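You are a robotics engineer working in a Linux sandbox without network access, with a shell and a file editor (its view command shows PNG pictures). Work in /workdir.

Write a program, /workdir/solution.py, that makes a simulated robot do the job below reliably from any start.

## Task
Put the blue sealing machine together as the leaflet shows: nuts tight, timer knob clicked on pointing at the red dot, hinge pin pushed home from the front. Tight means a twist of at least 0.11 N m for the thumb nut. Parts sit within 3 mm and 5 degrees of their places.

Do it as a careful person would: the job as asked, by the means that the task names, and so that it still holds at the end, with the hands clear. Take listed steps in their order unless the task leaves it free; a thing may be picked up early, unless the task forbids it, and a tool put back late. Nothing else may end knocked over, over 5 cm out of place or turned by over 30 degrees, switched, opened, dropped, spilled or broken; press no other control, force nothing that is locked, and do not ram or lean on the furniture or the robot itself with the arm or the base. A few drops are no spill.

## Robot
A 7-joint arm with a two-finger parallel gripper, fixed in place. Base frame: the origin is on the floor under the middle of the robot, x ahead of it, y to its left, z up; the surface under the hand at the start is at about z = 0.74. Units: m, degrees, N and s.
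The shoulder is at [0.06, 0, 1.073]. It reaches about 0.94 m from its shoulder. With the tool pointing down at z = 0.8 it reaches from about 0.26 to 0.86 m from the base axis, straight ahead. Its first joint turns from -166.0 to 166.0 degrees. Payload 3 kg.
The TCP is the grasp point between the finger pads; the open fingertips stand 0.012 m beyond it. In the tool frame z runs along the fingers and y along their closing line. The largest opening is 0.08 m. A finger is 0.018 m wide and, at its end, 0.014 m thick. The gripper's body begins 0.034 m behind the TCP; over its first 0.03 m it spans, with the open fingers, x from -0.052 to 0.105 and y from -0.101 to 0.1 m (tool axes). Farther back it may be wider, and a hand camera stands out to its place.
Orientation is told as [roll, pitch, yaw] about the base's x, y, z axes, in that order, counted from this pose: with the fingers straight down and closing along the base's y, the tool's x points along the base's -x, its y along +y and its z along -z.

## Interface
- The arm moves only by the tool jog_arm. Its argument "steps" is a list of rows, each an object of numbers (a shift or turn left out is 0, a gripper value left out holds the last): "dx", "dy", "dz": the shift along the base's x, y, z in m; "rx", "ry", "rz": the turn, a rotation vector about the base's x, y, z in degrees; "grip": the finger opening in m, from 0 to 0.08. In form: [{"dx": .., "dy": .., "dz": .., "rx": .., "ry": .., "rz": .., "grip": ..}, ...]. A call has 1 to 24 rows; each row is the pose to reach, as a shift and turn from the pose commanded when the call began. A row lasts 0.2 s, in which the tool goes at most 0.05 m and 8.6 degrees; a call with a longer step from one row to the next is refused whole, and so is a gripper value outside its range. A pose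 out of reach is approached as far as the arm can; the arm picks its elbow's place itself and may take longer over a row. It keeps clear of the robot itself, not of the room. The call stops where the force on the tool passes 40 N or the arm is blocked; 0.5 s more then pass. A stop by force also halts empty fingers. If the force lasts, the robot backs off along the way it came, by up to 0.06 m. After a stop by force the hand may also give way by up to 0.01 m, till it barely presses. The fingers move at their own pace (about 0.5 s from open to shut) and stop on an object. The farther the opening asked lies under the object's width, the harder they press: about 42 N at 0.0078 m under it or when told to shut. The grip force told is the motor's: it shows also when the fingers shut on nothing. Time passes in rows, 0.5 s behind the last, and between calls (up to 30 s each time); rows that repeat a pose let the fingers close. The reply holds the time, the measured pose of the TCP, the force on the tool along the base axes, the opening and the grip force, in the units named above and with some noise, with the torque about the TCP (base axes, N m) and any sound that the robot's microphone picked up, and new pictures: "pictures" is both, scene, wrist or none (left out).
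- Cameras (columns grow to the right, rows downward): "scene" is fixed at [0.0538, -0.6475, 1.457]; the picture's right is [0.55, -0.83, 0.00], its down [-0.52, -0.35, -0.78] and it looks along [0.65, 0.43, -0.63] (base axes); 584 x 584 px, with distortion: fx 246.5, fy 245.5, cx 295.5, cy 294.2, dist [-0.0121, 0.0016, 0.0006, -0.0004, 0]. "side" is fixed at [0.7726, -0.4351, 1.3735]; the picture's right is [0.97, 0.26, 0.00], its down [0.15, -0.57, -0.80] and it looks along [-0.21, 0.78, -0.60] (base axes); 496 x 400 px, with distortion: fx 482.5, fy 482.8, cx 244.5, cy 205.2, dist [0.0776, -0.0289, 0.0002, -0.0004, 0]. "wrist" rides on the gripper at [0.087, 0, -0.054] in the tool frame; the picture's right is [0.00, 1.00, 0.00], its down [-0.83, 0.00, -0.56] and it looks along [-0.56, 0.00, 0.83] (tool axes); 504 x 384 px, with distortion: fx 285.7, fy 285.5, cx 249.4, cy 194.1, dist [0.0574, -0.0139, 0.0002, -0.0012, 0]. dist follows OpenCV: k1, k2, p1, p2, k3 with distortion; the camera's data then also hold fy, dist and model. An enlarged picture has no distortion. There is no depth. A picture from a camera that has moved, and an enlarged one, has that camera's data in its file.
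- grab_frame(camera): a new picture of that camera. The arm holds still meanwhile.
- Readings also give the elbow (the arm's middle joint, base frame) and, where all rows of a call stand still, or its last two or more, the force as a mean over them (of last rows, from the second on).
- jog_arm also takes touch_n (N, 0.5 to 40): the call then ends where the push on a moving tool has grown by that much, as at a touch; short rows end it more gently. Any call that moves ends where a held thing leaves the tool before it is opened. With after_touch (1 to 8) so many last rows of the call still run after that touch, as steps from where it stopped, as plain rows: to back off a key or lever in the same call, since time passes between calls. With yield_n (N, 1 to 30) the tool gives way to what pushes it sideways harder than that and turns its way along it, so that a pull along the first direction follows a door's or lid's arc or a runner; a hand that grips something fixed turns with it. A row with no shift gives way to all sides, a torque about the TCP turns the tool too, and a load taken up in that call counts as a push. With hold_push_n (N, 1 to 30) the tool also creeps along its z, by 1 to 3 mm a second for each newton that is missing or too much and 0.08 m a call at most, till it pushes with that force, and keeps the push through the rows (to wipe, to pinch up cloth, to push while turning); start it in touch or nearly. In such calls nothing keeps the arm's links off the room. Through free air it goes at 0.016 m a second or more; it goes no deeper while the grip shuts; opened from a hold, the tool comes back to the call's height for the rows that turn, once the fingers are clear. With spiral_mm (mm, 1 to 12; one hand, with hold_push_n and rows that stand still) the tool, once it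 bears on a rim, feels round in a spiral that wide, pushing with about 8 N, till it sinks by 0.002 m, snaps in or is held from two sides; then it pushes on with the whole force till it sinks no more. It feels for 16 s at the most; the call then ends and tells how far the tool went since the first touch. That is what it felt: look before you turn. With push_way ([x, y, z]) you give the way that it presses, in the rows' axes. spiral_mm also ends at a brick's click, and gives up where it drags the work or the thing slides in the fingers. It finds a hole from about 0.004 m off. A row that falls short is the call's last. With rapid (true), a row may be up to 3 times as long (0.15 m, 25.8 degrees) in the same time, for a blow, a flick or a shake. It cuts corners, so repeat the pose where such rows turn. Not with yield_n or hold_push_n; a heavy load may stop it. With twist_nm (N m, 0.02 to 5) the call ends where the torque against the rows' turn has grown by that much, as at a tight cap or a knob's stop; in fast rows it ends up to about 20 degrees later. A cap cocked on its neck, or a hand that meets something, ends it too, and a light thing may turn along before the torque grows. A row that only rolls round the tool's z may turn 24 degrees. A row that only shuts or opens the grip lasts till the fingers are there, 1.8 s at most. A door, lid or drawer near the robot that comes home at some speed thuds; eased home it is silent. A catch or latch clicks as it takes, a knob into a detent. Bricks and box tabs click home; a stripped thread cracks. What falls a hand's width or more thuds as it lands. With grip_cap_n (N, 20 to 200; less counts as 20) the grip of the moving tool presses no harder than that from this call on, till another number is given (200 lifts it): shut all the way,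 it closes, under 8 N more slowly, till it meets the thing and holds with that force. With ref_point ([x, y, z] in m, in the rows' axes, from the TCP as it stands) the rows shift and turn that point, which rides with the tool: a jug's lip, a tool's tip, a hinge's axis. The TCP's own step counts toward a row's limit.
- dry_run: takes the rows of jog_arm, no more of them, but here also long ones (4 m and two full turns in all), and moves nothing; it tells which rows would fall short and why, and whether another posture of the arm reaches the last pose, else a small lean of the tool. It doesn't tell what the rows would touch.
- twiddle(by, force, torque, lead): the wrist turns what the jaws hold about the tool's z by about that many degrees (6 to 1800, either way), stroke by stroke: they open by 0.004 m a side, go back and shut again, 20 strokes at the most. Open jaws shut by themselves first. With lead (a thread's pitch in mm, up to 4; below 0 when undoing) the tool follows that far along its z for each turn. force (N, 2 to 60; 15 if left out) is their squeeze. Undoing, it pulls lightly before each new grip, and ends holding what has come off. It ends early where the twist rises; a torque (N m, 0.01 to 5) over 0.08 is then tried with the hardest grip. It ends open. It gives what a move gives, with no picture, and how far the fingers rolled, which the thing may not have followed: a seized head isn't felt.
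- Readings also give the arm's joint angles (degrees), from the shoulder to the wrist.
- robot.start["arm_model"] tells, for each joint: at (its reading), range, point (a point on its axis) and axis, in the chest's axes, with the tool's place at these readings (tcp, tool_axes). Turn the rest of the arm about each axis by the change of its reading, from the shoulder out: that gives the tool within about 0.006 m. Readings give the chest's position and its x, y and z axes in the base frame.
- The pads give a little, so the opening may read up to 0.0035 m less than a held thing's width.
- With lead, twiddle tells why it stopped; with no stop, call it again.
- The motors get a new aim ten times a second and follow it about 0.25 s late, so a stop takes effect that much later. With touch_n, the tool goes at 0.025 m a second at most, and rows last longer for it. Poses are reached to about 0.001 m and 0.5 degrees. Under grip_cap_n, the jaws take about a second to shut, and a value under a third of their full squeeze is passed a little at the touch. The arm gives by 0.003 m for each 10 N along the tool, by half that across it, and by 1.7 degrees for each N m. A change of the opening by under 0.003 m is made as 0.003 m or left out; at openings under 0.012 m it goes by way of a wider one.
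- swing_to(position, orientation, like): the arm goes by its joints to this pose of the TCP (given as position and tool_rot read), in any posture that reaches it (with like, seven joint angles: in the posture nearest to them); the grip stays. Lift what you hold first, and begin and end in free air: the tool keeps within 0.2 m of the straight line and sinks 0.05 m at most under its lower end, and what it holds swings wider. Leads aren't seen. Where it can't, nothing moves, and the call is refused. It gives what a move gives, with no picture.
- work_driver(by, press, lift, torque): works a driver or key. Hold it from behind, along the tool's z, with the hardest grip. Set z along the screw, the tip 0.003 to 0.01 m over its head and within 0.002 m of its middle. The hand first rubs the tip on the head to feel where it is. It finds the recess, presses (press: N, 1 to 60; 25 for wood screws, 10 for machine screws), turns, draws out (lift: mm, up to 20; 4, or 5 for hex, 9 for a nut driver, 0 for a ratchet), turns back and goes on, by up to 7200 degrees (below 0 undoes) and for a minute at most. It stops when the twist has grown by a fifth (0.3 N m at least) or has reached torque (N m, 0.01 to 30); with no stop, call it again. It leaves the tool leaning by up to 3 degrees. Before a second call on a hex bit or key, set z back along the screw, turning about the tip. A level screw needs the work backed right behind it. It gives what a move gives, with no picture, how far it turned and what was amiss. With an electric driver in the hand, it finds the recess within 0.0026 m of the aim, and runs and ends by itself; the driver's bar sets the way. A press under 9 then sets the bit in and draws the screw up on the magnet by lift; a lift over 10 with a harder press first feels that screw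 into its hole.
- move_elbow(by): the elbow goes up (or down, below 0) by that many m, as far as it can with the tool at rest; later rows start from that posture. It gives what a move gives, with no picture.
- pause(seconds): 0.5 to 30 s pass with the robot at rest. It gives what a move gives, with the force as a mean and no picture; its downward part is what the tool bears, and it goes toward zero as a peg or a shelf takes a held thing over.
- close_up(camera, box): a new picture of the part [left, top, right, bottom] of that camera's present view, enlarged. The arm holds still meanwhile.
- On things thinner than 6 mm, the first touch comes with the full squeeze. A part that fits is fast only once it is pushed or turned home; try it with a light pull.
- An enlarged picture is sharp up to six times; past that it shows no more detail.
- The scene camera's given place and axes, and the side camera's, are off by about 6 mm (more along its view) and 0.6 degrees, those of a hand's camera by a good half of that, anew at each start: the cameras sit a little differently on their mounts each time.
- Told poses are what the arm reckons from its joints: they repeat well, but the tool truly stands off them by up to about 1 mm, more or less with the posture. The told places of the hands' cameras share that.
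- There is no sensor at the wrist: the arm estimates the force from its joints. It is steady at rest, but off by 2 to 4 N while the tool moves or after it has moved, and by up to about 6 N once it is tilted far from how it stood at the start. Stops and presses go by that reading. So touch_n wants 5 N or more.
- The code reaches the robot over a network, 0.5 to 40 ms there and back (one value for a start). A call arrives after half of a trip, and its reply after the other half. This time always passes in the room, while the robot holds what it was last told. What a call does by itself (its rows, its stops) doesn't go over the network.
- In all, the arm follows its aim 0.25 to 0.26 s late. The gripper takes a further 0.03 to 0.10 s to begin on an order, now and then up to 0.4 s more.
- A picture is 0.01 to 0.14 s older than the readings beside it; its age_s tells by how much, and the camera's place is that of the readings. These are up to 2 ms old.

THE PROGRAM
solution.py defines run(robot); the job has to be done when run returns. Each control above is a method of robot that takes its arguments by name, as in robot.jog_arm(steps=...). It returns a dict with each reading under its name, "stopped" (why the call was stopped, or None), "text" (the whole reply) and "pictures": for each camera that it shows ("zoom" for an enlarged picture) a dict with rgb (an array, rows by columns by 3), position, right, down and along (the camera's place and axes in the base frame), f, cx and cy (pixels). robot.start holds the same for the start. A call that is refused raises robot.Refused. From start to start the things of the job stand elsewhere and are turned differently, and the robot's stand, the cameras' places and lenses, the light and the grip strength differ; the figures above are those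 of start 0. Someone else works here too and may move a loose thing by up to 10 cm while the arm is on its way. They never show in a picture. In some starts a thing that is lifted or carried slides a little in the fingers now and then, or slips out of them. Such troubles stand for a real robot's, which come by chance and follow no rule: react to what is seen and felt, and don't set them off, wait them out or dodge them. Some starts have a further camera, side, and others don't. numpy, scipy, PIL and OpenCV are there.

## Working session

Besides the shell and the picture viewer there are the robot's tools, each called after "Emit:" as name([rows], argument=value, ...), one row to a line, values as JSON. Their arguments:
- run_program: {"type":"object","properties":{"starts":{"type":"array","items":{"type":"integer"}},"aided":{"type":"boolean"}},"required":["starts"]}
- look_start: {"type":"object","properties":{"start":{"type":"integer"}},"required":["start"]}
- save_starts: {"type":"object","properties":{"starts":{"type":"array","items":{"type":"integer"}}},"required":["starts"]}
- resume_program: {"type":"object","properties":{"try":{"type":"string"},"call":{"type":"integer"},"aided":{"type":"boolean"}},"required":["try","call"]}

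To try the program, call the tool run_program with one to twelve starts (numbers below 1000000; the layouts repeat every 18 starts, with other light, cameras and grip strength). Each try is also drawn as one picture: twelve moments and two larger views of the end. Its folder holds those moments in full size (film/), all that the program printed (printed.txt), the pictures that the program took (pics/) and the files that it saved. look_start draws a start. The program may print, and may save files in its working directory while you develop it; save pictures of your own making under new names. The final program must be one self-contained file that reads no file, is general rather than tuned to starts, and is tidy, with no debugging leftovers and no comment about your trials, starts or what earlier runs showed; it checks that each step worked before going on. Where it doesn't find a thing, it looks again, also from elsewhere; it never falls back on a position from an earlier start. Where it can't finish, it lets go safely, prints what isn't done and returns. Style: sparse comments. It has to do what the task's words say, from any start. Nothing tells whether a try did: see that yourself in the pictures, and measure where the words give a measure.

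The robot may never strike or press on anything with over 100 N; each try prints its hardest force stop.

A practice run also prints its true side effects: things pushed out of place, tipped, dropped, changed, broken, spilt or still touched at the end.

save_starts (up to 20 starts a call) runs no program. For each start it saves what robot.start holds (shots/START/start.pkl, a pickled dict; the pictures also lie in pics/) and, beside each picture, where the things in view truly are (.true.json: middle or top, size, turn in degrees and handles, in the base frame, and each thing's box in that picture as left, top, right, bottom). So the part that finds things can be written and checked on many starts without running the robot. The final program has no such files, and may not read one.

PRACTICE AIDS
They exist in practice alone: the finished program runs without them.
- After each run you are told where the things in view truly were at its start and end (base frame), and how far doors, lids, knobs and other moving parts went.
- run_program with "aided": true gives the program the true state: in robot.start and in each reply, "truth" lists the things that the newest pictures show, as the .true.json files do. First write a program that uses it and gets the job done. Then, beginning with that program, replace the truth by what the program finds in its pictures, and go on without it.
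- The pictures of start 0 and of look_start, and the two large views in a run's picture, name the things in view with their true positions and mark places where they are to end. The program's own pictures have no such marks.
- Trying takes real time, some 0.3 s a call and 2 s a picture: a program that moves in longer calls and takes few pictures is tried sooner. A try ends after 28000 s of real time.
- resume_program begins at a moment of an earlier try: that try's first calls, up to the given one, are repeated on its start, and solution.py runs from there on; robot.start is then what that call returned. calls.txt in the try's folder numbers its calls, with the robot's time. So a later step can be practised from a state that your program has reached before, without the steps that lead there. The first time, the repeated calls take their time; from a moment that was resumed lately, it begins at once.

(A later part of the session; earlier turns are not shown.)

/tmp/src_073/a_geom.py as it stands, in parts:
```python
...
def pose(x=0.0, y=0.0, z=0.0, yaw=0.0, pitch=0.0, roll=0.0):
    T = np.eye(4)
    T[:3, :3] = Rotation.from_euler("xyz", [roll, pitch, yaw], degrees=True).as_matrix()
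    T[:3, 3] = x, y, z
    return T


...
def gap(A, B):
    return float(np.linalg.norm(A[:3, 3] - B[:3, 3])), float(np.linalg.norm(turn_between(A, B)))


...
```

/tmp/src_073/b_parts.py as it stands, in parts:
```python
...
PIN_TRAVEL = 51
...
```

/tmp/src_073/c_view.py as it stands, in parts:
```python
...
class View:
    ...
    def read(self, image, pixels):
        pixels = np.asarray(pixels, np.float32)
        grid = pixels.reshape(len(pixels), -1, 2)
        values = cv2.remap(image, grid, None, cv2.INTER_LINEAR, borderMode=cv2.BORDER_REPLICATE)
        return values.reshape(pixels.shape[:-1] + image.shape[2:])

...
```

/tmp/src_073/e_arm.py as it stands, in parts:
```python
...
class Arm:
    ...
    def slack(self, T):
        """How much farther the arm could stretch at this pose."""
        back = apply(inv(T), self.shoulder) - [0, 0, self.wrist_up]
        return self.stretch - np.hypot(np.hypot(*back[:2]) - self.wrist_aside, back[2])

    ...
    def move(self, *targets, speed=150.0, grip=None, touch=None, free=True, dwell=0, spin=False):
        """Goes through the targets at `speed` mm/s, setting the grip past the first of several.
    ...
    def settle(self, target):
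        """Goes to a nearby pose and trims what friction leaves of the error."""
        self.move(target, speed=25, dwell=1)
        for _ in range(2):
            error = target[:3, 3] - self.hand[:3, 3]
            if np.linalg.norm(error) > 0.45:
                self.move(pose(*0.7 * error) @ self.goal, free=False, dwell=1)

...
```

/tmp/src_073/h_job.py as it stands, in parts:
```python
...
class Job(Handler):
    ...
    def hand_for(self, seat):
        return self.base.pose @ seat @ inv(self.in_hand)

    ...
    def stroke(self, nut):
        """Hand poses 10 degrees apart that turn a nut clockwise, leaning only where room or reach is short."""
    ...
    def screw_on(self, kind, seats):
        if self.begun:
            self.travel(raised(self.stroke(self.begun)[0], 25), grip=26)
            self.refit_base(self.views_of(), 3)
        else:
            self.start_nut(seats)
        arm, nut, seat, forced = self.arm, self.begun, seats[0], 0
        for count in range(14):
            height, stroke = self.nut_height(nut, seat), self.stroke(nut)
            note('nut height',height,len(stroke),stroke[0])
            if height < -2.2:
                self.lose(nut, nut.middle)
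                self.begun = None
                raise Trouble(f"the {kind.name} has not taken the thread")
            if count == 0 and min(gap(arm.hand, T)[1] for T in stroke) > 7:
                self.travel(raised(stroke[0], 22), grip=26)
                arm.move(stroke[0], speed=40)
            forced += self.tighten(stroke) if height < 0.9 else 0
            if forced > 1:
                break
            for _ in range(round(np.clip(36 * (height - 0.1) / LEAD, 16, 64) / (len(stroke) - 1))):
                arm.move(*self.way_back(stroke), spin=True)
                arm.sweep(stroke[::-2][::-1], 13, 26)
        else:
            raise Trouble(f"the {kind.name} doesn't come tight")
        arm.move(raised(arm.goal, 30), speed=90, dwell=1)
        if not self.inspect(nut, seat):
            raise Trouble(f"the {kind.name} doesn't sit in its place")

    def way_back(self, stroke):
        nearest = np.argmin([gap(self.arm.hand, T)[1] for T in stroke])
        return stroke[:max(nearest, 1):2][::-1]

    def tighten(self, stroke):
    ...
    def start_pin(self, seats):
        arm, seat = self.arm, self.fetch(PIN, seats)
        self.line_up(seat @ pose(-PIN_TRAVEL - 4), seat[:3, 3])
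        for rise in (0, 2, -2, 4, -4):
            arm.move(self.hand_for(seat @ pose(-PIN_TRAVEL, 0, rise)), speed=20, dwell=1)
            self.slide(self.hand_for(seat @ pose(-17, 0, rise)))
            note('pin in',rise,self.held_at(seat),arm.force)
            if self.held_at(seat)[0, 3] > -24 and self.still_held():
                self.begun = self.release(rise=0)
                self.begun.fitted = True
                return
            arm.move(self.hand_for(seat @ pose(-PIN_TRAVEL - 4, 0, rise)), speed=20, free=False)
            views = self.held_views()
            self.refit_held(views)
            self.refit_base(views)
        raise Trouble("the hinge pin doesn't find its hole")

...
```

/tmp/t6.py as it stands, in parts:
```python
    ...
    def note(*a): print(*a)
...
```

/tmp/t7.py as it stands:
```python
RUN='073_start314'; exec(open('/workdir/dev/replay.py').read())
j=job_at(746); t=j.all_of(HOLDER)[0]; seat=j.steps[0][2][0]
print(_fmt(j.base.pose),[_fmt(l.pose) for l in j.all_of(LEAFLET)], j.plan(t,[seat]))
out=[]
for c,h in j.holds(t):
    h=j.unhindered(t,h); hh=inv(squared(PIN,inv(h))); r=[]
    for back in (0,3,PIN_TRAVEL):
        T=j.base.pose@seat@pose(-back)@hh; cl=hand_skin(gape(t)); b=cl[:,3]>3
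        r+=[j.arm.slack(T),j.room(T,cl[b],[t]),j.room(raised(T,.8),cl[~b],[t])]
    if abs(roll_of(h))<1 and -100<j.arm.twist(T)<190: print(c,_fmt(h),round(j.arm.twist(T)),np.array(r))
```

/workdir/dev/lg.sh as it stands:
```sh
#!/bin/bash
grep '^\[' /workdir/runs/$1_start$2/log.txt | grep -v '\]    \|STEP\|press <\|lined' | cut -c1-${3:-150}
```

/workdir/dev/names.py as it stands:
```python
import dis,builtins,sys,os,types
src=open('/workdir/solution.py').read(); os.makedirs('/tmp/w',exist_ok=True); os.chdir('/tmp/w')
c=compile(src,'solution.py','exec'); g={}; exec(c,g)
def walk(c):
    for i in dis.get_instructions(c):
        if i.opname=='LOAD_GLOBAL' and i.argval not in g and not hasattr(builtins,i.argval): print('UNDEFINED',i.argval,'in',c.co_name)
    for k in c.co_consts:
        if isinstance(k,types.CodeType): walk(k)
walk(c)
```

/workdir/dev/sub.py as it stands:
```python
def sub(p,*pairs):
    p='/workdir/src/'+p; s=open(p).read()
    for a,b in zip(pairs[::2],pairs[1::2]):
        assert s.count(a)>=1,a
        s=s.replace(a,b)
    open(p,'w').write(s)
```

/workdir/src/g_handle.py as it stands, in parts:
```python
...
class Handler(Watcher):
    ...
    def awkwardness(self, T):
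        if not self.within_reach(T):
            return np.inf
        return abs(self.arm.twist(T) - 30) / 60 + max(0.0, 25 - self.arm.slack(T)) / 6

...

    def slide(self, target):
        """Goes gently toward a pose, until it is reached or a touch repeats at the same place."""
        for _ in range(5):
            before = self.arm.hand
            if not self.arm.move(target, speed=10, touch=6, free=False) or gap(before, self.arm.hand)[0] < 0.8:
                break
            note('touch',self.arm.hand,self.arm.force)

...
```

```bash
cd /workdir; cat dev/mk.sh; ls dev; cat dev/wrap.py | cut -c1-220; cat dev/final.py; ls runs/073_start321 | head -40
```

```text
#!/bin/bash
cd /workdir; cat src/*.py $1 dev/wrap.py > solution.py; python dev/names.py
colstat.py
drop.py
drop1.py
exp1.py
exp2.py
feas.py
final.py
final_046.py
final_063.py
fitbase.py
fitfing.py
fitparts.py
handm.py
hist.py
layouts.pkl
leaf.py
leafc.py
lg.sh
lib.py
lib0.py
lim.py
mk.sh
mont.py
names.py
replay.py
res.sh
resm.sh
shapefit.py
show.py
showlog.py
sub.py
testfind.py
tl.py
tr.py
tri.py
wrap.py
zoomreg.py

# ======== dev wrapper
import time, pickle, traceback, os
np.set_printoptions(precision=2, suppress=True, linewidth=200)
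_LOG = open('log.txt', 'w'); _N = [0, 0.0]; _FITS = []; _T0 = time.time(); _TRUTH = {}; _SKIP = [0]
def _fmt(a):
    if isinstance(a, np.ndarray) and a.shape == (4, 4):
        return '<%.1f %.1f %.1f|r%.1f p%.1f y%.1f>' % (*a[:3, 3], *Rotation.from_matrix(a[:3, :3]).as_euler('xyz', degrees=True))
    return '%.2f' % a if isinstance(a, (float, np.floating)) else str(a)
def note(*a):
    print(f'[{_N[0]} t{_N[1]:.0f}]', *map(_fmt, a), file=_LOG, flush=True)
class _Robot:
    def __init__(s, r): s._r = r; s.start = r.start; s.Refused = r.Refused; s._f = open('replies.txt', 'w'); s._p = open('replies.pkl', 'wb'); pickle.dump(r.start, s._p)
    def __getattr__(s, n):
        def call(**k):
            _N[0] += 1; r = getattr(s._r, n)(**k); _N[1] = r.get('t', _N[1])
            pickle.dump((n, k, {**r, 'pictures': {c: {a: b for a, b in p.items() if a != 'rgb'} for c, p in r.get('pictures', {}).items()}}), s._p); s._p.flush()
            if n not in ('close_up', 'grab_frame'):
                print(_N[0], n, {a: b for a, b in k.items() if a != 'steps'}, len(k.get('steps', [])), ' | '.join(l for l in r['text'].split('\n') if not l.startswith(('chest', 'elbow'))), file=s._f, flush=True)
            return r
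        return call
def shot(name, views, items):
    ims = []
    for v in views:
        im = (255 * (v.rgb[:, :, ::-1] / 255.) ** 0.7).astype(np.uint8).copy()
        for it in items:
            for p in v.edges_of(*it)[1]: im[int(round(p[1])), int(round(p[0]))] = (0, 255, 0); im[int(round(p[1])), int(round(p[0])) + 1] = (0, 255, 0)
        cv2.putText(im, f'{_N[0]} {name}', (4, 14), 0, .5, (255, 255, 255)); ims.append(cv2.resize(im, (504, 384)))
    cv2.imwrite(f'v{_N[0]:04d}_{name.split()[0]}.jpg', np.hstack(ims), [1, 88])
_locate = locate
def locate(views, kind, T, sigma, others=(), pivot=None):
    import sys
    R, share = _locate(views, kind, T, sigma, others, pivot)
    who = sys._getframe(1).f_code.co_name
    if who not in ('detect', '<listcomp>', 'calibrate'):
        note('  ', who, kind.name.split()[-1], R, 'moved', inv(T) @ R, share)
        shot(f'{kind.name.split()[-1]} {share:.2f}', views, [(kind.shape, R, others)])
    return R, share
class _P(pickle.Pickler):
    def persistent_id(s, o):
        if isinstance(o, Kind): return 'K' + o.name
        if isinstance(o, _Robot): return 'R'
        if isinstance(o, type) and globals().get(o.__name__) is o and o.__name__ in ('Job', 'Arm', 'Thing', 'Camera'): return 'C' + o.__name__
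def checkpoint(job):
    import gzip
    steps = job.steps; job.steps = len(steps) + _SKIP[0]
    with gzip.open(f'ck{_N[0]:04d}.gz', 'wb') as f: _P(f).dump(job)
    job.steps = steps
def restore(data, robot):
    import gzip, io
    class U(pickle.Unpickler):
        def persistent_load(s, i):
            return robot if i == 'R' else globals()[i[1:]] if i[0] == 'C' else next(k for k in globals().values() if isinstance(k, Kind) and k.name == i[1:])
    old = U(io.BytesIO(gzip.decompress(data))).load()
    init = Arm.__init__; Arm.__init__ = lambda s, r: None; job = Job(robot); Arm.__init__ = init
    steps = job.steps[-old.steps:]; job.__dict__.update(old.__dict__); job.steps = steps
    return job
_run = run
def run(robot):
    try: _run(_Robot(robot))
    except Exception: note(traceback.format_exc()); print(traceback.format_exc()[-600:])
    note('end', time.time() - _T0, time.process_time())
import glob,re,ast,subprocess
s=''.join(open(f).read() for f in sorted(glob.glob('/workdir/src/*.py')))
s=''.join(l for l in s.splitlines(True) if not re.match(r'\s*(note\(|log=\[\]|log\.append)',l))
old='''        if self.base is None:  # dev
            self.survey()
            self.take_stock()
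'''
assert old in s
s=s.replace(old,'        self.survey()\n        self.take_stock()\n')
assert not re.search(r'\b(note|shot|checkpoint|open|truth)\(|# dev',s)
t=ast.parse(s); open('/workdir/solution.py','w').write(s)
names=[n.id for n in ast.walk(t) if isinstance(n,ast.Name) and isinstance(n.ctx,ast.Load)]+[n.attr for n in ast.walk(t) if isinstance(n,ast.Attribute) and isinstance(n.ctx,ast.Load)]
for n in ast.walk(t):
    if isinstance(n,(ast.FunctionDef,ast.ClassDef)) and n.name not in names+['run','__init__']: print('unused',n.name)
    if isinstance(n,ast.alias) and (n.asname or n.name) not in names: print('unused import',n.name)
    if isinstance(n,ast.Attribute) and isinstance(n.ctx,ast.Store) and n.attr not in names: print('unused attr',n.attr)
    if isinstance(n,ast.FunctionDef):
        L={m.id for m in ast.walk(n) if isinstance(m,ast.Name) and isinstance(m.ctx,ast.Load)}
        for v in {m.id for m in ast.walk(n) if isinstance(m,ast.Name) and isinstance(m.ctx,ast.Store)}|{a.arg for a in n.args.args}:
            if v not in L|{'_','self'}: print('unused local',v,'in',n.name)
print(len(s.splitlines()),'lines; longest',max(map(len,s.splitlines())))
subprocess.run(['python','/workdir/dev/names.py'])
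calls.txt
ck0034.gz
ck0061.gz
ck0086.gz
ck0112.gz
ck0139.gz
ck0164.gz
ck0284.gz
ck0408.gz
ck0514.gz
ck0525.gz
ck0537.gz
ck0549.gz
ck0561.gz
ck0573.gz
ck0585.gz
ck0599.gz
ck0611.gz
ck0623.gz
film
film.png
log.txt
pics
printed.txt
replies.pkl
replies.txt
solution.py
v0004_leaflet.jpg
v0022_leaflet.jpg
v0034_arm.jpg
v0036_bar.jpg
v0036_cover.jpg
v0036_plate.jpg
v0039_bar.jpg
v0046_bar.jpg
v0046_base.jpg
v0050_bar.jpg
v0050_base.jpg
v0057_bar.jpg
v0061_bar.jpg
```

```bash
cd /workdir; cat dev/res.sh; cat dev/resm.sh | cut -c1-250; dev/lg.sh 073 314 220 | tail -32; dev/lg.sh 073 309 220 | grep -B6 -A6 TROUBLE
```

```text
#!/bin/bash
# res.sh RUN CALL [NSTEPS] [extra.py]: builds a solution.py that goes on from that checkpoint
cd /workdir; python - <<P > /tmp/res.py
import base64
print("def run(robot):\n    import base64\n    _N[0]=$2\n    j=restore(base64.b64decode(%r), robot); j.steps=j.steps[:${3:-99}]; j.assemble(); j.withdraw()" % base64.b64encode(open('runs/$1/ck%04d.gz' % $2,'rb').read()))
P
cat $4 </dev/null >> /tmp/res.py
dev/mk.sh /tmp/res.py
#!/bin/bash
# resm.sh RUN:CALL:NSTEPS ... [extra.py]: one build that goes on from whichever checkpoint matches the arm's time
cd /workdir; python - "$@" <<'P' > /tmp/res.py
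import base64,sys
items=[a.split(':') for a in sys.argv[1:] if ':' in a]
print('_CK=',[(int(c),int(n),base64.b64encode(open(f'runs/{r}/ck{int(c):04d}.gz','rb').read())) for r,c,n in items])
print('''def run(robot):
    import base64
    js=[(c,n,restore(base64.b64decode(d), robot)) for c,n,d in _CK]
    c,n,j=min(js,key=lambda x: np.linalg.norm(np.subtract(x[2].arm.reply['position'],robot.start['position']))+1e-6*abs(x[2].arm.reply['t']-robot.start['t']))
    _N[0]=c; _SKIP[0]=max(0,len(j.steps)-n); j.steps=j.steps[:n]; j.assemble(); j.withdraw()''')
for a in sys.argv[1:]:
    if ':' not in a: print(open(a).read())
P
dev/mk.sh /tmp/res.py
[767 t949] take hinge pin hold <-12.0 0.0 4.5|r-0.0 p-12.0 y0.0> 0 err <0.4 -0.2 -0.1|r-0.0 p-0.1 y0.2> 14.60 28.00 slack 342.84
[767 t949] set down <499.1 141.6 754.9|r-0.0 p-4.6 y18.0> <509.4 145.0 748.9|r-0.0 p7.5 y17.9>
[774 t958] confirm hinge pin <510.0 144.6 748.8|r-0.0 p7.5 y17.7> 0.70
[780 t964] take hinge pin hold <-12.0 0.0 4.5|r0.0 p-12.0 y-0.0> 0 err <-0.6 -0.3 0.2|r-0.1 p0.1 y0.0> 14.60 28.40 slack 342.49
[794 t975] touch <744.6 414.3 831.9|r-0.8 p-9.9 y-8.1> [-1.   2.7  1.2]
[795 t976] pin in 0 <-35.9 0.2 -0.2|r-0.1 p-0.0 y0.1> [-1.4  2.4  0.9]
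[801 t982] touch <744.6 414.2 832.8|r-0.3 p-9.8 y-7.7> [-2.  -1.2 -3.2]
[802 t983] pin in 2 <-35.9 -0.0 0.9|r0.1 p0.2 y0.0> [-1.8 -1.3 -2.1]
[808 t988] touch <740.1 414.8 830.6|r-0.4 p-10.2 y-7.2> [-0.9  1.3 -1.7]
[809 t990] touch <741.5 415.6 830.9|r-0.4 p-10.2 y-7.2> [-1.   1.2 -1.5]
[810 t991] touch <744.8 414.3 830.2|r-0.4 p-10.2 y-7.1> [-2.6  1.9 -1.3]
[811 t992] pin in -2 <-35.4 0.2 -1.8|r-0.2 p-0.0 y0.1> [-1.8  0.8 -1.1]
[817 t998] touch <738.9 415.0 836.0|r-0.2 p-9.0 y-7.3> [-1.5  0.2  0.3]
[818 t1000] pin in 4 <-41.4 0.4 3.6|r-0.1 p-0.0 y0.1> [-0.8  1.3 -0.1]
[824 t1005] touch <739.3 415.0 828.0|r-0.2 p-8.5 y-7.3> [-0.8 -0.8  0.7]
[825 t1006] pin in -4 <-41.8 0.3 -4.4|r0.1 p0.1 y0.3> [-0.2 -0.5  0.2]
[829 t1007] TROUBLE the hinge pin doesn't find its hole
[833 t1012] set down <673.9 285.4 754.9|r0.1 p-1.1 y-21.4> <684.8 281.1 748.9|r0.0 p7.5 y-21.7>
[840 t1021] confirm hinge pin <690.8 285.5 749.1|r0.0 p7.5 y-21.2> 0.19
[842 t1024] candidate hinge pin <690.5 297.1 749.2|r-0.0 p7.5 y10.9> 0.43
[848 t1032] study hinge pin <679.8 300.9 748.9|r0.0 p7.1 y146.0> [0.43, 0.43]
[848 t1032] candidate hinge pin <679.8 291.9 749.5|r0.0 p7.5 y-132.7> 0.41
[854 t1041] study hinge pin <690.0 295.3 749.3|r-0.1 p8.1 y-11.8> [0.45, 0.35]
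[858 t1051] candidate hinge pin <680.6 302.0 748.2|r0.0 p7.5 y136.7> 0.46
[864 t1062] study hinge pin <690.6 293.6 749.3|r0.0 p7.9 y-33.2> [0.69, 0.43]
[867 t1068] confirm hinge pin <690.6 293.9 749.3|r-0.0 p7.9 y-33.3> 0.76
[873 t1074] take hinge pin hold <-12.0 0.0 4.5|r0.0 p-12.0 y-0.0> 0 err <0.1 -0.3 0.1|r-0.0 p-0.1 y-0.1> 14.60 28.40 slack 114.31
[888 t1087] pin in 0 <-16.9 -0.3 -0.5|r0.1 p0.2 y0.1> [-0.5  0.9 -2.9]
[892 t1096] touch <772.1 411.7 834.2|r-0.1 p-10.0 y-8.4> [-1.  -0.1 -2. ]
[893 t1097] pushed <-22.3 0.9 5.3|r0.1 p-9.9 y-0.1> [-1.1 -0.3 -2.5] True
[897 t1100] INSPECT hinge pin <0.3 0.2 -0.1|r0.0 p0.0 y0.4> 0.95
[899 t1102] end 2073.47 116.76
[608 t748] nut height 0.95 17 <528.0 200.8 823.1|r0.0 p0.0 y103.2>
[618 t762] nut height 0.24 17 <528.2 200.8 822.5|r0.0 p0.0 y103.2>
[626 t771] tighten [(17.0, -0.05), (16.1, -0.25), (16.1, 0.09), (16.3, 0.17), (17.0, -0.01), (17.3, -0.12)] 24.70 False
[630 t773] INSPECT thumb nut <-0.6 0.1 0.5|r-0.0 p0.3 y0.0> 0.98
[633 t778] crept -0.39 0.97
[636 t784] confirm timer knob <892.5 -25.3 740.5|r-0.0 p0.0 y-171.6> 0.72 <892.1 -25.3 741.0|r-0.0 p0.0 y-171.5> 0.66
[640 t793] TROUBLE the timer knob doesn't show as it should
[644 t805] candidate timer knob <809.6 5.1 740.6|r-0.0 p0.0 y-174.9> 0.78
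[650 t815] study timer knob <809.3 5.3 741.4|r-0.2 p0.4 y-175.5> [0.71, 0.31, 0.14, 0.72, 0.31, 0.2, 0.32]
[653 t822] confirm timer knob <809.2 5.1 741.5|r-0.0 p0.4 y-175.6> 0.73 <809.3 5.1 741.5|r-0.0 p0.4 y-175.6> 0.77
[659 t832] take timer knob hold <-0.0 0.0 16.6|r0.0 p0.0 y-146.2> 0 err <0.5 -0.2 -0.2|r0.1 p0.0 y-0.2> 17.90 24.10 slack 50.62
[673 t844] slip on <0.0 -0.2 1.7|r0.0 p0.1 y-0.0> [-0.9  1.2  0.1]
[687 t854] INSPECT timer knob <0.3 0.1 0.0|r-0.0 p-0.0 y-0.4> 0.78
```

```bash
cd /workdir; grep -H "pin in" runs/0[4-7]*/log.txt | awk '{print $1,$5,$6,$7,$8}' | sed 's/runs.//; s/.log.txt:[^ ]*//' | awk '{a[$1]=a[$1]" "$2":"$3} END{for(k in a) print k,a[k]}' | sort | grep -v -E "^[^ ]+ +0:<-1[0-9.]+$" | head -30; grep -l "pin in" runs/0[4-7]*/log.txt | wc -l; dev/lg.sh 073 314 220 | grep -E "INSPECT press|lay|lined" | tail -5; grep -n "limit\|40" runs/073_start309/replies.txt | grep -i "stopped" | cut -c1-300 | head
```

```text
073_start314  0:<-35.9 2:<-35.9 -2:<-35.4 4:<-41.4 -4:<-41.8 0:<-16.9
38
[122 t154] lay 0 10.40 <-0.1 -0.0 10.6|r0.3 p-0.2 y0.2> [ 0.8  0.1 -0.1] None
[149 t181] lay 0 11 <0.4 0.0 11.2|r-0.3 p0.0 y-0.2> [-1.   0.7  0.3] None
[737 t912] lay 0 0.20 <1.3 0.5 4.7|r0.3 p1.1 y-0.0> [-2.  -3.9  0.4] None
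[741 t915] INSPECT pressing arm <-1.2 0.5 3.3|r-0.0 p0.0 y-0.1> 0.76
[744 t918] INSPECT pressing arm <-1.5 0.7 1.7|r-0.1 p0.1 y-0.2> 0.60
352:509 jog_arm {} 1 t: 622.0 | position: [0.4635, 0.0963, 0.824] | tool_rot: [0.3, 0.1, 93.5] | wrist_force: [-1.0, 1.2, 1.0] | mean force: [-2.36, 0.59, 3.05] | torque: [-0.05, -0.2, -0.18] | grip_width: 0.0207 | finger_force: 0.1 | joint angles: [-6.9, 9.7, 18.3, 152.9, -9.8, 18.4, -73.0] | joint
376:547 jog_arm {'touch_n': 6} 9 t: 661.1 | position: [0.5262, 0.1992, 0.8228] | tool_rot: [0.4, -6.7, 52.8] | wrist_force: [-2.8, -0.9, 3.2] | torque: [-0.24, -0.09, -0.13] | grip_width: 0.0161 | finger_force: 24.1 | joint angles: [5.3, 19.6, 15.9, 139.3, -4.8, 16.4, -28.2] | joints allow a turn ab
526:767 jog_arm {'touch_n': 6} 24 t: 967.4 | position: [0.5194, -0.0003, 0.8344] | tool_rot: [-0.3, 15.3, 172.6] | wrist_force: [-0.7, 1.6, 0.1] | torque: [-0.08, -0.22, -0.02] | grip_width: 0.0018 | finger_force: 0.1 | joint angles: [-9.8, 13.0, 2.8, 151.3, -38.5, 0.6, -141.3] | joints allow a turn
527:768 jog_arm {'touch_n': 6} 5 t: 968.6 | position: [0.519, -0.0004, 0.8343] | tool_rot: [-0.3, 15.3, 172.6] | wrist_force: [-0.9, 1.6, 0.9] | torque: [-0.1, -0.1, -0.03] | grip_width: 0.0018 | finger_force: 0.0 | joint angles: [-9.8, 12.9, 2.8, 151.4, -38.7, 0.5, -141.2] | joints allow a turn abo
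```

```bash
cd /workdir; cat > /tmp/e2.py <<'E'
exec(open('dev/sub.py').read())
sub('h_job.py',
'''    def way_back(self, stroke):
        nearest = np.argmin([gap(self.arm.hand, T)[1] for T in stroke])
        return stroke[:max(nearest, 1):2][::-1]
''','''    def turn_back(self, stroke):
        arm = self.arm
        nearest = np.argmin([gap(arm.hand, T)[1] for T in stroke])
        arm.move(*stroke[:max(nearest, 1):2][::-1], spin=True)
        if gap(arm.hand, stroke[0])[0] > 1.2:
            arm.settle(stroke[0])
''',
'arm.move(*self.way_back(stroke), spin=True)','self.turn_back(stroke)',
'''        for rise in (0, 2, -2, 4, -4):
            arm.move(self.hand_for(seat @ pose(-PIN_TRAVEL, 0, rise)), speed=20, dwell=1)
            self.slide(self.hand_for(seat @ pose(-17, 0, rise)))
            note('pin in',rise,''','''        for aside, rise in ((0, 0), (0, 1), (1.5, 1), (-1.5, 1), (0, -2), (0, 3)):
            arm.move(self.hand_for(seat @ pose(-PIN_TRAVEL, aside, rise)), speed=20, dwell=1)
            self.slide(self.hand_for(seat @ pose(-17, aside, rise)), touch=10 if rise else 6)
            note('pin in',(aside,rise),''',
'pose(-PIN_TRAVEL - 4, 0, rise)','pose(-PIN_TRAVEL - 4, aside, rise)')
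sub('g_handle.py','def slide(self, target):','def slide(self, target, touch=6):',
'if not self.arm.move(target, speed=10, touch=6, free=False)','if not self.arm.move(target, speed=10, touch=touch, free=False)')
E
python /tmp/e2.py; dev/lg.sh 073 314 220 | sed -n '/^\[746/,/^\[780/p'; python /tmp/t7.py | tail -42; sed -n 348,354p runs/073_start309/replies.txt | cut -c1-260
```

```text
5.0 <-10.5 0.0 4.6|r-0.0 p6.0 y0.0> -39 [-42.44  21.19   1.93 -40.    21.19   2.88  -1.59  24.02  38.06]
8.0 <-12.0 0.0 4.5|r-0.0 p-12.0 y0.0> -39 [ 8.03 22.86  0.21 10.37 22.86  3.21 47.29 36.02 39.  ]
8.0 <-10.0 0.0 4.5|r-0.0 p12.0 y0.0> -39 [-61.13  17.91   1.01 -58.67  17.91   1.63 -19.77  17.91  36.67]
10.5 <-12.3 0.0 4.4|r0.0 p-17.0 y0.0> -39 [19.98 22.01 -0.09 22.3  22.01  2.91 58.81 40.03 39.  ]
10.5 <-9.7 0.0 4.4|r-0.0 p17.0 y0.0> -39 [-77.14  12.55  -0.1  -74.65  12.55   0.69 -35.35  12.55  35.4 ]
13.0 <-12.7 0.0 4.3|r0.0 p-22.0 y-0.0> -39 [30.81 21.51 -0.3  33.11 24.51  2.7  69.24 42.19 39.  ]
13.0 <-9.3 0.0 4.3|r0.0 p22.0 y0.0> -39 [-93.39   8.77  -1.29 -90.88   6.97  -0.15 -51.2    6.97  34.04]
15.5 <-13.1 0.0 4.1|r0.0 p-27.0 y0.0> -39 [40.46 24.49 -0.43 42.74 24.49  2.57 78.51 41.95 39.  ]
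15.5 <-8.9 0.0 4.1|r-0.0 p27.0 y0.0> -39 [-109.74    5.77   -2.37 -107.22    5.77   -0.88  -67.17    1.23   32.36]
0.0 <-11.0 0.0 4.6|r0.0 p0.0 y180.0> 141 [-24.52  23.7    1.25 -22.12  23.7    4.25  15.79  35.7   39.  ]
3.0 <-10.5 0.0 4.6|r0.0 p-6.0 y180.0> 141 [-42.44  21.19   1.93 -40.    21.19   2.88  -1.59  23.3   38.06]
3.0 <-11.5 0.0 4.6|r0.0 p6.0 y180.0> 141 [-7.63 22.34  0.67 -5.25 23.49  3.67 32.16 40.21 39.  ]
6.0 <-10.0 0.0 4.5|r0.0 p-12.0 y180.0> 141 [-61.13  18.28   1.01 -58.67  18.28   1.63 -19.77  13.32  36.67]
6.0 <-12.0 0.0 4.5|r0.0 p12.0 y180.0> 141 [ 8.03 22.86  0.21 10.37 22.86  3.21 47.29 44.56 39.  ]
8.5 <-9.7 0.0 4.4|r0.0 p-17.0 y180.0> 141 [-77.14  15.58  -0.1  -74.65  15.58   0.69 -35.35   5.51  35.4 ]
8.5 <-12.3 0.0 4.4|r0.0 p17.0 y180.0> 141 [19.98 22.01 -0.09 22.3  22.01  2.91 58.81 48.3  39.  ]
11.0 <-9.3 0.0 4.3|r0.0 p-22.0 y180.0> 141 [-93.39  11.51  -1.29 -90.88  12.65  -0.15 -51.2   -1.2   34.04]
11.0 <-12.7 0.0 4.3|r0.0 p22.0 y180.0> 141 [30.81 21.51 -0.3  33.11 24.51  2.7  69.24 52.11 39.  ]
13.5 <-8.9 0.0 4.1|r0.0 p-27.0 y180.0> 141 [-109.74    6.2    -2.37 -107.22    8.78   -0.88  -67.17   -5.18   32.36]
13.5 <-13.1 0.0 4.1|r0.0 p27.0 y180.0> 141 [40.46 24.49 -0.43 42.74 24.49  2.57 78.51 55.38 39.  ]
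5.0 <-13.0 0.0 4.6|r0.0 p0.0 y0.0> -39 [-22.92  23.7    3.25 -20.52  23.7    4.5   17.35  29.7   39.  ]
8.0 <-13.5 0.0 4.6|r0.0 p-6.0 y0.0> -39 [-6.04 23.49  2.67 -3.67 23.49  5.67 33.69 32.89 39.  ]
8.0 <-12.5 0.0 4.6|r-0.0 p6.0 y0.0> -39 [-40.81  21.19   2.22 -38.38  21.19   3.26  -0.01  24.02  38.06]
11.0 <-14.0 0.0 4.5|r-0.0 p-12.0 y0.0> -39 [ 9.59 22.86  2.21 11.94 22.86  5.21 48.8  37.46 39.  ]
11.0 <-12.0 0.0 4.5|r-0.0 p12.0 y0.0> -39 [-59.49  17.91   1.01 -57.03  17.91   1.87 -18.17  17.91  36.67]
13.5 <-14.3 0.0 4.4|r0.0 p-17.0 y0.0> -39 [21.52 22.01  1.91 23.84 23.34  4.91 60.3  40.03 39.  ]
13.5 <-11.7 0.0 4.4|r-0.0 p17.0 y0.0> -39 [-75.48  12.55  -0.1  -73.    12.55   1.7  -33.74  12.55  35.4 ]
16.0 <-14.7 0.0 4.3|r0.0 p-22.0 y-0.0> -39 [32.35 23.51  1.7  34.65 25.01  4.7  70.72 42.19 39.  ]
16.0 <-11.3 0.0 4.3|r0.0 p22.0 y0.0> -39 [-91.72   6.97  -1.15 -89.21   6.97   1.7  -49.56   6.97  34.04]
18.5 <-15.1 0.0 4.1|r0.0 p-27.0 y0.0> -39 [41.98 24.49  1.57 44.26 24.49  4.57 79.97 41.94 39.  ]
18.5 <-10.9 0.0 4.1|r-0.0 p27.0 y0.0> -39 [-108.06    5.77   -1.88 -105.53    5.43    1.12  -65.52    1.23   32.61]
3.0 <-13.0 0.0 4.6|r0.0 p0.0 y180.0> 141 [-22.92  23.7    3.25 -20.52  23.7    4.5   17.35  35.7   39.  ]
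6.0 <-12.5 0.0 4.6|r0.0 p-6.0 y180.0> 141 [-40.81  21.19   2.22 -38.38  21.19   3.26  -0.01  23.3   38.06]
6.0 <-13.5 0.0 4.6|r0.0 p6.0 y180.0> 141 [-6.04 23.49  2.67 -3.67 23.49  5.67 33.69 42.21 39.  ]
9.0 <-12.0 0.0 4.5|r0.0 p-12.0 y180.0> 141 [-59.49  18.28   1.01 -57.03  18.28   1.87 -18.17  13.32  36.67]
9.0 <-14.0 0.0 4.5|r0.0 p12.0 y180.0> 141 [ 9.59 22.86  2.21 11.94 22.86  5.21 48.8  46.56 39.  ]
11.5 <-11.7 0.0 4.4|r0.0 p-17.0 y180.0> 141 [-75.48  15.58  -0.1  -73.    15.58   1.7  -33.74   3.57  35.4 ]
11.5 <-14.3 0.0 4.4|r0.0 p17.0 y180.0> 141 [21.52 22.01  1.91 23.84 23.34  4.91 60.3  50.3  39.  ]
14.0 <-11.3 0.0 4.3|r0.0 p-22.0 y180.0> 141 [-91.72  12.65  -1.15 -89.21  12.65   1.7  -49.56  -1.2   34.04]
14.0 <-14.7 0.0 4.3|r0.0 p22.0 y180.0> 141 [32.35 23.51  1.7  34.65 25.01  4.7  70.72 54.11 39.  ]
16.5 <-10.9 0.0 4.1|r0.0 p-27.0 y180.0> 141 [-108.06    7.92   -1.88 -105.53   10.17    1.12  -65.52   -6.67   32.61]
16.5 <-15.1 0.0 4.1|r0.0 p27.0 y180.0> 141 [41.98 24.49  1.57 44.26 24.49  4.57 79.97 55.38 39.  ]
505 jog_arm {} 1 t: 615.9 | position: [0.4624, 0.096, 0.8232] | tool_rot: [0.2, 0.1, 93.4] | wrist_force: [-5.1, -0.5, 2.0] | mean force: [-4.44, -0.44, 2.04] | torque: [0.18, -0.1, -0.11] | grip_width: 0.0175 | finger_force: 14.2 | joint angles: [-7.1, 9.8, 1
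506 jog_arm {'rapid': True} 9 t: 618.2 | position: [0.4618, 0.0967, 0.8231] | tool_rot: [0.0, -0.2, -66.6] | wrist_force: [-1.0, 1.8, 1.8] | torque: [0.06, -0.19, 0.03] | grip_width: 0.017 | finger_force: 13.3 | joint angles: [19.4, 9.2, -5.3, 153.4, 2.3, 17.4
507 jog_arm {} 1 t: 619.1 | position: [0.4618, 0.0967, 0.8231] | tool_rot: [0.0, -0.2, -66.6] | wrist_force: [-0.6, 0.4, 1.3] | mean force: [-0.67, 0.7, 1.25] | torque: [0.04, -0.16, -0.01] | grip_width: 0.026 | finger_force: 0.0 | joint angles: [19.4, 9.2, -5
508 jog_arm {'rapid': True} 8 t: 621.2 | position: [0.464, 0.0963, 0.8235] | tool_rot: [0.0, 0.0, 93.7] | wrist_force: [-1.3, 0.4, 1.0] | torque: [0.05, -0.27, -0.06] | grip_width: 0.026 | finger_force: 0.2 | joint angles: [-6.9, 9.9, 18.2, 152.9, -10.1, 17.9,
509 jog_arm {} 1 t: 622.0 | position: [0.4635, 0.0963, 0.824] | tool_rot: [0.3, 0.1, 93.5] | wrist_force: [-1.0, 1.2, 1.0] | mean force: [-2.36, 0.59, 3.05] | torque: [-0.05, -0.2, -0.18] | grip_width: 0.0207 | finger_force: 0.1 | joint angles: [-6.9, 9.7, 18.
510 jog_arm {} 1 t: 622.7 | position: [0.4634, 0.0963, 0.824] | tool_rot: [0.2, 0.1, 93.5] | wrist_force: [-0.7, 1.2, 0.9] | torque: [-0.03, -0.21, -0.17] | grip_width: 0.0207 | finger_force: 0.2 | joint angles: [-6.9, 9.7, 18.3, 152.9, -9.8, 18.3, -73.0] | jo
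511 jog_arm {} 1 t: 623.6 | position: [0.4617, 0.0962, 0.8237] | tool_rot: [0.4, 0.1, 93.5] | wrist_force: [-5.3, 0.5, 2.5] | mean force: [-4.47, 0.58, 1.61] | torque: [0.03, -0.21, -0.15] | grip_width: 0.017 | finger_force: 13.9 | joint angles: [-6.9, 9.7, 18
```

```bash
cd /workdir; cat > /tmp/e3.py <<'E'
exec(open('dev/sub.py').read())
sub('g_handle.py','max(0.0, 25 - self.arm.slack(T)) / 6','np.interp(self.arm.slack(T), (8, 13, 25), (10, 2, 0))')
E
python /tmp/e3.py; ls runs/073_start314/ck*; dev/resm.sh 073_start321:525:1 073_start314:746:1
```

```text
runs/073_start314/ck0022.gz
runs/073_start314/ck0047.gz
runs/073_start314/ck0073.gz
runs/073_start314/ck0101.gz
runs/073_start314/ck0126.gz
runs/073_start314/ck0153.gz
runs/073_start314/ck0272.gz
runs/073_start314/ck0391.gz
runs/073_start314/ck0554.gz
runs/073_start314/ck0674.gz
runs/073_start314/ck0677.gz
runs/073_start314/ck0716.gz
runs/073_start314/ck0744.gz
runs/073_start314/ck0829.gz
Traceback (most recent call last):
  File "<stdin>", line 3, in <module>
FileNotFoundError: [Errno 2] No such file or directory: 'runs/073_start314/ck0746.gz'
```

```bash
cd /workdir; dev/resm.sh 073_start321:525:1 073_start314:744:1; sed -n 523,527p runs/073_start321/calls.txt | cut -c1-120
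```

```text
523 688.7 s jog_arm
524 689.6 s jog_arm
525 690.7 s jog_arm
526 694.2 s jog_arm
527 698.0 s jog_arm
```

Emit:
resume_program(try="073_start321", call=525)

```text
start 321: the program ran to its end; ended at 933 s after 178 calls; force stops 0; side effects: none; picture: runs/074_start321/film.png
truly, at the start (base frame, m): sealer base middle [0.698, 0.226, 0.788], turned -98.0 degrees; insulating bar middle [0.624, 0.594, 0.754], turned 7.0 degrees; heating wire middle [0.636, 0.504, 0.753], turned 7.0 degrees; wire cover middle [0.63, 0.548, 0.756], turned 7.0 degrees; clamp plate middle [0.619, 0.637, 0.753], turned 7.0 degrees; clamp plate middle [0.641, 0.463, 0.753], turned 7.0 degrees; pressing arm middle [0.458, 0.278, 0.755], turned -159.0 degrees; hinge pin middle [0.507, 0.024, 0.767], turned -102.0 degrees; thumb nut middle [0.564, 0.106, 0.747], turned 126.0 degrees; thumb nut middle [0.621, 0.029, 0.747], turned 118.0 degrees; thumb nut middle [0.69, 0.044, 0.747], turned 69.0 degrees; thumb nut middle [0.672, -0.023, 0.747], turned 114.0 degrees; timer knob middle [0.801, 0.049, 0.748], turned -155.0 degrees; pin block middle [0.507, 0.023, 0.761], turned -102.0 degrees; tartlet insert middle [0.525, -0.166, 0.751], turned -91.0 degrees; short divider middle [0.6, -0.166, 0.759], turned -90.0 degrees
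truly, at the end (base frame, m): sealer base middle [0.695, 0.226, 0.788], turned -99.0 degrees; insulating bar middle [0.691, 0.206, 0.8], turned 81.0 degrees; heating wire middle [0.692, 0.206, 0.804], turned 81.0 degrees; wire cover middle [0.691, 0.206, 0.802], turned 81.0 degrees; clamp plate middle [0.667, 0.209, 0.801], turned 81.0 degrees; clamp plate middle [0.716, 0.202, 0.801], turned 81.0 degrees; pressing arm middle [0.458, 0.278, 0.755], turned -159.0 degrees; hinge pin middle [0.507, 0.024, 0.767], turned -102.0 degrees; thumb nut middle [0.709, 0.148, 0.81], turned 83.0 degrees; thumb nut middle [0.675, 0.264, 0.81], turned 124.0 degrees; thumb nut middle [0.658, 0.155, 0.81], turned 28.0 degrees; thumb nut middle [0.725, 0.256, 0.81], turned 76.0 degrees; timer knob middle [0.801, 0.049, 0.748], turned -155.0 degrees; pin block middle [0.507, 0.023, 0.761], turned -102.0 degrees; short divider middle [0.6, -0.166, 0.759], turned -90.0 degrees; short divider middle [0.64, -0.166, 0.759], turned -90.0 degrees
```

```bash
cd /workdir; dev/lg.sh 074 321 200
```

```text
[530 t699] TROUBLE the thumb nut has left the fingers
[533 t704] candidate thumb nut <688.9 42.9 750.0|r178.8 p90.0 y-170.6> 0.84
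[539 t714] study thumb nut <689.1 42.8 749.6|r50.4 p89.9 y61.4> [0.25, 0.23, 0.99, 0.25, 0.23, 0.99, 0.35]
[542 t719] confirm thumb nut <689.2 42.9 749.6|r43.0 p89.9 y53.7> 0.93
[549 t731] take thumb nut hold <-4.4 -1.2 7.5|r89.9 p0.0 y-75.1> 0 err <-0.1 0.5 0.2|r-0.0 p-0.1 y0.1> 14.80 39.10 slack 148.81
[549 t731] set down <425.3 446.5 795.3|r46.0 p0.0 y6.0> <425.5 444.8 786.5|r-13.8 p42.1 y75.8>
[555 t744] candidate thumb nut <428.8 505.3 741.3|r-0.0 p0.0 y0.0> 0.79
[561 t754] study thumb nut <429.2 505.1 741.1|r-0.4 p0.3 y0.5> [0.97, 0.34, 0.22, 0.97, 0.34, 0.13, 0.34]
[564 t758] confirm thumb nut <429.1 505.3 741.0|r-0.0 p0.3 y0.5> 1.00 <429.1 505.2 741.1|r-0.0 p0.3 y-1.1> 1.00
[567 t760] TROUBLE the thumb nut doesn't show as it should
[570 t767] candidate thumb nut <397.8 561.4 741.0|r-0.0 p0.0 y-0.0> 0.85
[576 t776] study thumb nut <398.2 561.3 741.3|r-0.1 p0.2 y0.3> [0.91, 0.32, 0.16, 0.92, 0.32, 0.22, 0.32]
[579 t781] confirm thumb nut <397.9 561.0 741.2|r0.0 p0.2 y0.3> 0.98 <397.9 561.2 740.8|r-0.0 p0.2 y-1.3> 0.98
[585 t787] take thumb nut hold <0.0 0.0 14.6|r0.0 p0.0 y90.0> 0 err <-0.0 0.4 -0.2|r0.1 p0.3 y-0.1> 16.40 39.10 slack 141.10
[602 t804] slip on <-0.2 -0.2 5.2|r-0.3 p-0.1 y0.0> [ 0.  -0.4  2. ]
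[605 t805] nut height 4.85 17 <659.2 154.3 827.6|r0.0 p0.0 y94.4>
[623 t829] nut height 3.42 17 <658.8 154.4 826.1|r0.0 p0.0 y94.5>
[641 t858] nut height 2.05 17 <658.6 154.5 824.8|r0.0 p0.0 y94.5>
[659 t886] nut height 0.67 17 <657.9 154.5 823.3|r0.0 p0.0 y94.5>
[677 t904] tighten [(16.0, 0.08), (16.0, 0.17), (16.0, 0.14), (16.0, 0.0), (16.0, 0.09), (16.0, 0.2), (16.0, 0.25), (16.0, 0.17), (16.0, 0.04), (16.0, 0.03), (16.0, 0.27), (16.0, 0.18), (16.0, 0.13), 
[688 t917] nut height 0.08 17 <657.3 154.6 822.7|r0.0 p0.0 y94.5>
[697 t928] tighten [(16.4, 0.11), (16.0, 0.11), (15.6, 0.29), (16.0, 0.45), (16.0, 0.43), (16.8, 0.38), (16.8, 0.3)] 39.30 False
[701 t930] INSPECT thumb nut <-0.2 0.1 -0.2|r-0.2 p0.1 y0.0> 0.95
[703 t932] end 1344.10 33.62
```

Emit:
resume_program(try="073_start314", call=744)

```text
start 314: the program ran to its end; ended at 1009 s after 71 calls; force stops 0; side effects: none; picture: runs/075_start314/film.png
truly, at the start (base frame, m): sealer base middle [0.8, 0.281, 0.788], turned -97.0 degrees; insulating bar middle [0.609, 0.618, 0.754], turned 4.0 degrees; heating wire middle [0.615, 0.527, 0.753], turned 4.0 degrees; wire cover middle [0.612, 0.572, 0.756], turned 4.0 degrees; clamp plate middle [0.606, 0.661, 0.753], turned 4.0 degrees; clamp plate middle [0.618, 0.486, 0.753], turned 4.0 degrees; pressing arm middle [0.637, 0.286, 0.755], turned -70.0 degrees; hinge pin middle [0.564, 0.074, 0.767], turned -101.0 degrees; thumb nut middle [0.665, 0.098, 0.747], turned 92.0 degrees; thumb nut middle [0.682, -0.025, 0.747], turned 137.0 degrees; thumb nut middle [0.723, 0.075, 0.747], turned 102.0 degrees; thumb nut middle [0.626, 0.105, 0.747], turned 103.0 degrees; timer knob middle [0.822, 0.041, 0.748], turned -9.0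 degrees; parts rest middle [0.612, 0.573, 0.746], turned -86.0 degrees
truly, at the end (base frame, m): sealer base middle [0.803, 0.282, 0.788], turned -99.0 degrees; insulating bar middle [0.799, 0.262, 0.8], turned 81.0 degrees; heating wire middle [0.799, 0.262, 0.804], turned 81.0 degrees; wire cover middle [0.799, 0.263, 0.802], turned 81.0 degrees; clamp plate middle [0.775, 0.265, 0.801], turned 81.0 degrees; clamp plate middle [0.825, 0.257, 0.801], turned 81.0 degrees; pressing arm middle [0.802, 0.27, 0.822], turned -99.0 degrees; hinge pin middle [0.818, 0.405, 0.825], turned -99.0 degrees; thumb nut middle [0.783, 0.32, 0.81], turned 64.0 degrees; thumb nut middle [0.834, 0.312, 0.81], turned 144.0 degrees; thumb nut middle [0.765, 0.212, 0.81], turned 90.0 degrees; thumb nut middle [0.816, 0.203, 0.81], turned 59.0 degrees; timer knob middle [0.753, 0.157, 0.807], turned -99.0 degrees; sealer leaflet middle [0.974, 0.319, 0.873], turned -90.0 degrees; parts rest middle [0.612, 0.573, 0.746], turned -86.0 degrees; pin block middle [0.564, 0.074, 0.761], turned -101.0 degrees
```

```bash
cd /workdir; dev/lg.sh 075 314 200; python dev/final.py; cp solution.py dev/final_076.py; cp -r src /tmp/src_076; sed -n 1,60p solution.py; grep -n "#" solution.py | grep -v "# ---" | cut -c1-160
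```

```text
[747 t924] confirm pin block <550.6 76.3 767.8|r0.0 p-0.1 y-11.2> 0.82 <550.7 76.2 767.5|r0.0 p-0.0 y-11.3> 0.79 <538.8 82.0 767.7|r0.0 p-0.0 y152.5> 0.21
[753 t931] take pin block hold <-12.2 0.7 4.4|r-9.4 p-14.8 y2.4> 0 err <0.1 0.2 0.1|r-0.0 p0.2 y-0.2> 14.60 28.00 slack 338.79
[754 t934] drawn [-1.4  1.   0.6]
[769 t946] touch <744.0 414.5 832.7|r-0.2 p-14.3 y-8.1> [-2.2 -0.2  0.9]
[770 t948] pin in (0, 0) <-35.9 0.7 0.1|r0.2 p-0.1 y-0.0> [-1.2 -0.6  0.9]
[776 t953] touch <745.1 414.2 833.4|r0.0 p-13.8 y-7.6> [-1.3  0.7 -0.1]
[777 t955] touch <746.3 414.5 833.2|r-0.1 p-13.8 y-7.6> [-2.1 -0.3 -1.6]
[778 t956] touch <747.5 414.7 834.1|r0.0 p-13.8 y-7.6> [-0.9  0.7 -3.5]
[779 t958] touch <748.9 414.1 834.0|r0.0 p-13.8 y-7.6> [-0.1 -0.1 -2.1]
[780 t959] touch <749.8 414.3 833.6|r-0.1 p-13.7 y-7.6> [-0.3  0.9 -2.8]
[780 t959] pin in (0, 1) <-30.4 0.8 0.8|r-0.1 p-0.0 y-0.1> [-0.3  0.9 -2.8]
[786 t966] touch <751.9 415.0 832.8|r0.3 p-14.5 y-7.7> [-1.   1.6 -2.8]
[787 t967] touch <755.1 415.3 833.5|r0.1 p-14.8 y-7.9> [ 0.2  0.9 -1.7]
[788 t969] pin in (1.5, 1) <-17.6 1.8 0.4|r0.1 p0.1 y-0.3> [-0.8 -0.4 -0.9]
[793 t978] touch <778.7 410.7 833.2|r0.1 p-14.8 y-7.4> [-3.3 -1.4 -0.4]
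[794 t979] pushed <-14.1 1.1 5.1|r0.3 p-14.5 y-0.0> [-7.9 -1.8 -0.1] True
[798 t982] INSPECT hinge pin <3.3 0.8 2.9|r-0.0 p0.2 y-0.6> 0.72
[801 t984] INSPECT hinge pin <1.7 -0.4 0.4|r0.0 p0.0 y0.4> 0.90
[804 t988] INSPECT hinge pin <4.2 -0.2 -0.4|r-0.0 p-0.1 y-0.4> 0.78
[804 t988] TROUBLE the hinge pin isn't home
[808 t1003] touch <778.5 408.8 834.4|r0.2 p-14.9 y-8.2> [-1.   0.3 -1.2]
[809 t1004] pushed <-20.0 0.7 4.0|r0.4 p-14.8 y-0.4> [-1.6 -0.9 -0.3] True
[813 t1006] INSPECT hinge pin <1.2 0.3 -0.2|r-0.0 p-0.0 y-0.1> 0.95
[815 t1009] end 1691.42 11.91
2118 lines; longest 120
"""Assembles the blue sealing machine. Lengths are in mm and angles in degrees throughout."""
import re
from collections import namedtuple
from contextlib import suppress
from copy import copy
from functools import cached_property, lru_cache
from itertools import chain, islice, product

import cv2
import numpy as np
from scipy.optimize import least_squares
from scipy.spatial.distance import cdist
from scipy.spatial.transform import Rotation

TIP = 10.6  # how far the fingertips stand beyond the grasp point
TABLE = 740.0


# ---------------------------------------------------------------- poses

def pose(x=0.0, y=0.0, z=0.0, yaw=0.0, pitch=0.0, roll=0.0):
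    T = np.eye(4)
    T[:3, :3] = Rotation.from_euler("xyz", [roll, pitch, yaw], degrees=True).as_matrix()
    T[:3, 3] = x, y, z
    return T


def nudge(six):
    T = np.eye(4)
    T[:3, :3] = cv2.Rodrigues(np.radians(np.asarray(six[3:], float)))[0]
    T[:3, 3] = six[:3]
    return T


def displaced(T, six):
    """T shifted along, and turned in place about, the outer frame's axes."""
    moved = nudge(six) @ T
    moved[:3, 3] = T[:3, 3] + six[:3]
    return moved


def inv(T):
    return np.linalg.inv(T)


def apply(T, points):
    return np.asarray(points, float) @ T[:3, :3].T + T[:3, 3]


def unit(v):
    v = np.asarray(v, float)
    return v / (np.linalg.norm(v, axis=-1, keepdims=True) + 1e-12)


def wrap(angle):
    return (angle + 180.0) % 360.0 - 180.0


def heading(v):
    return float(np.degrees(np.arctan2(v[1], v[0])))
15:TIP = 10.6  # how far the fingertips stand beyond the grasp point
429:# The loose parts, with their height above the table and their number.
433:# width between the pads; height of the fingertips on the part; how far above its seat it may be let go;
434:# holds as (cost, x on the part, yaw), of which those from MAKESHIFT up only serve to fetch a part nearer.
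458:# For the fallen pressing arm: how far the hand can tip it, and the y of the edges that it may roll over.
941:            # The commanded pose is never told: keep the record of it on the mean of the readings.
1200:        # Raising base and camera together changes little, so the fit is begun at several heights.
1413:        self.misses = []  # hand poses at which a grasp has failed
1797:        self.begun = None  # a part that is on the machine but not yet fast
```

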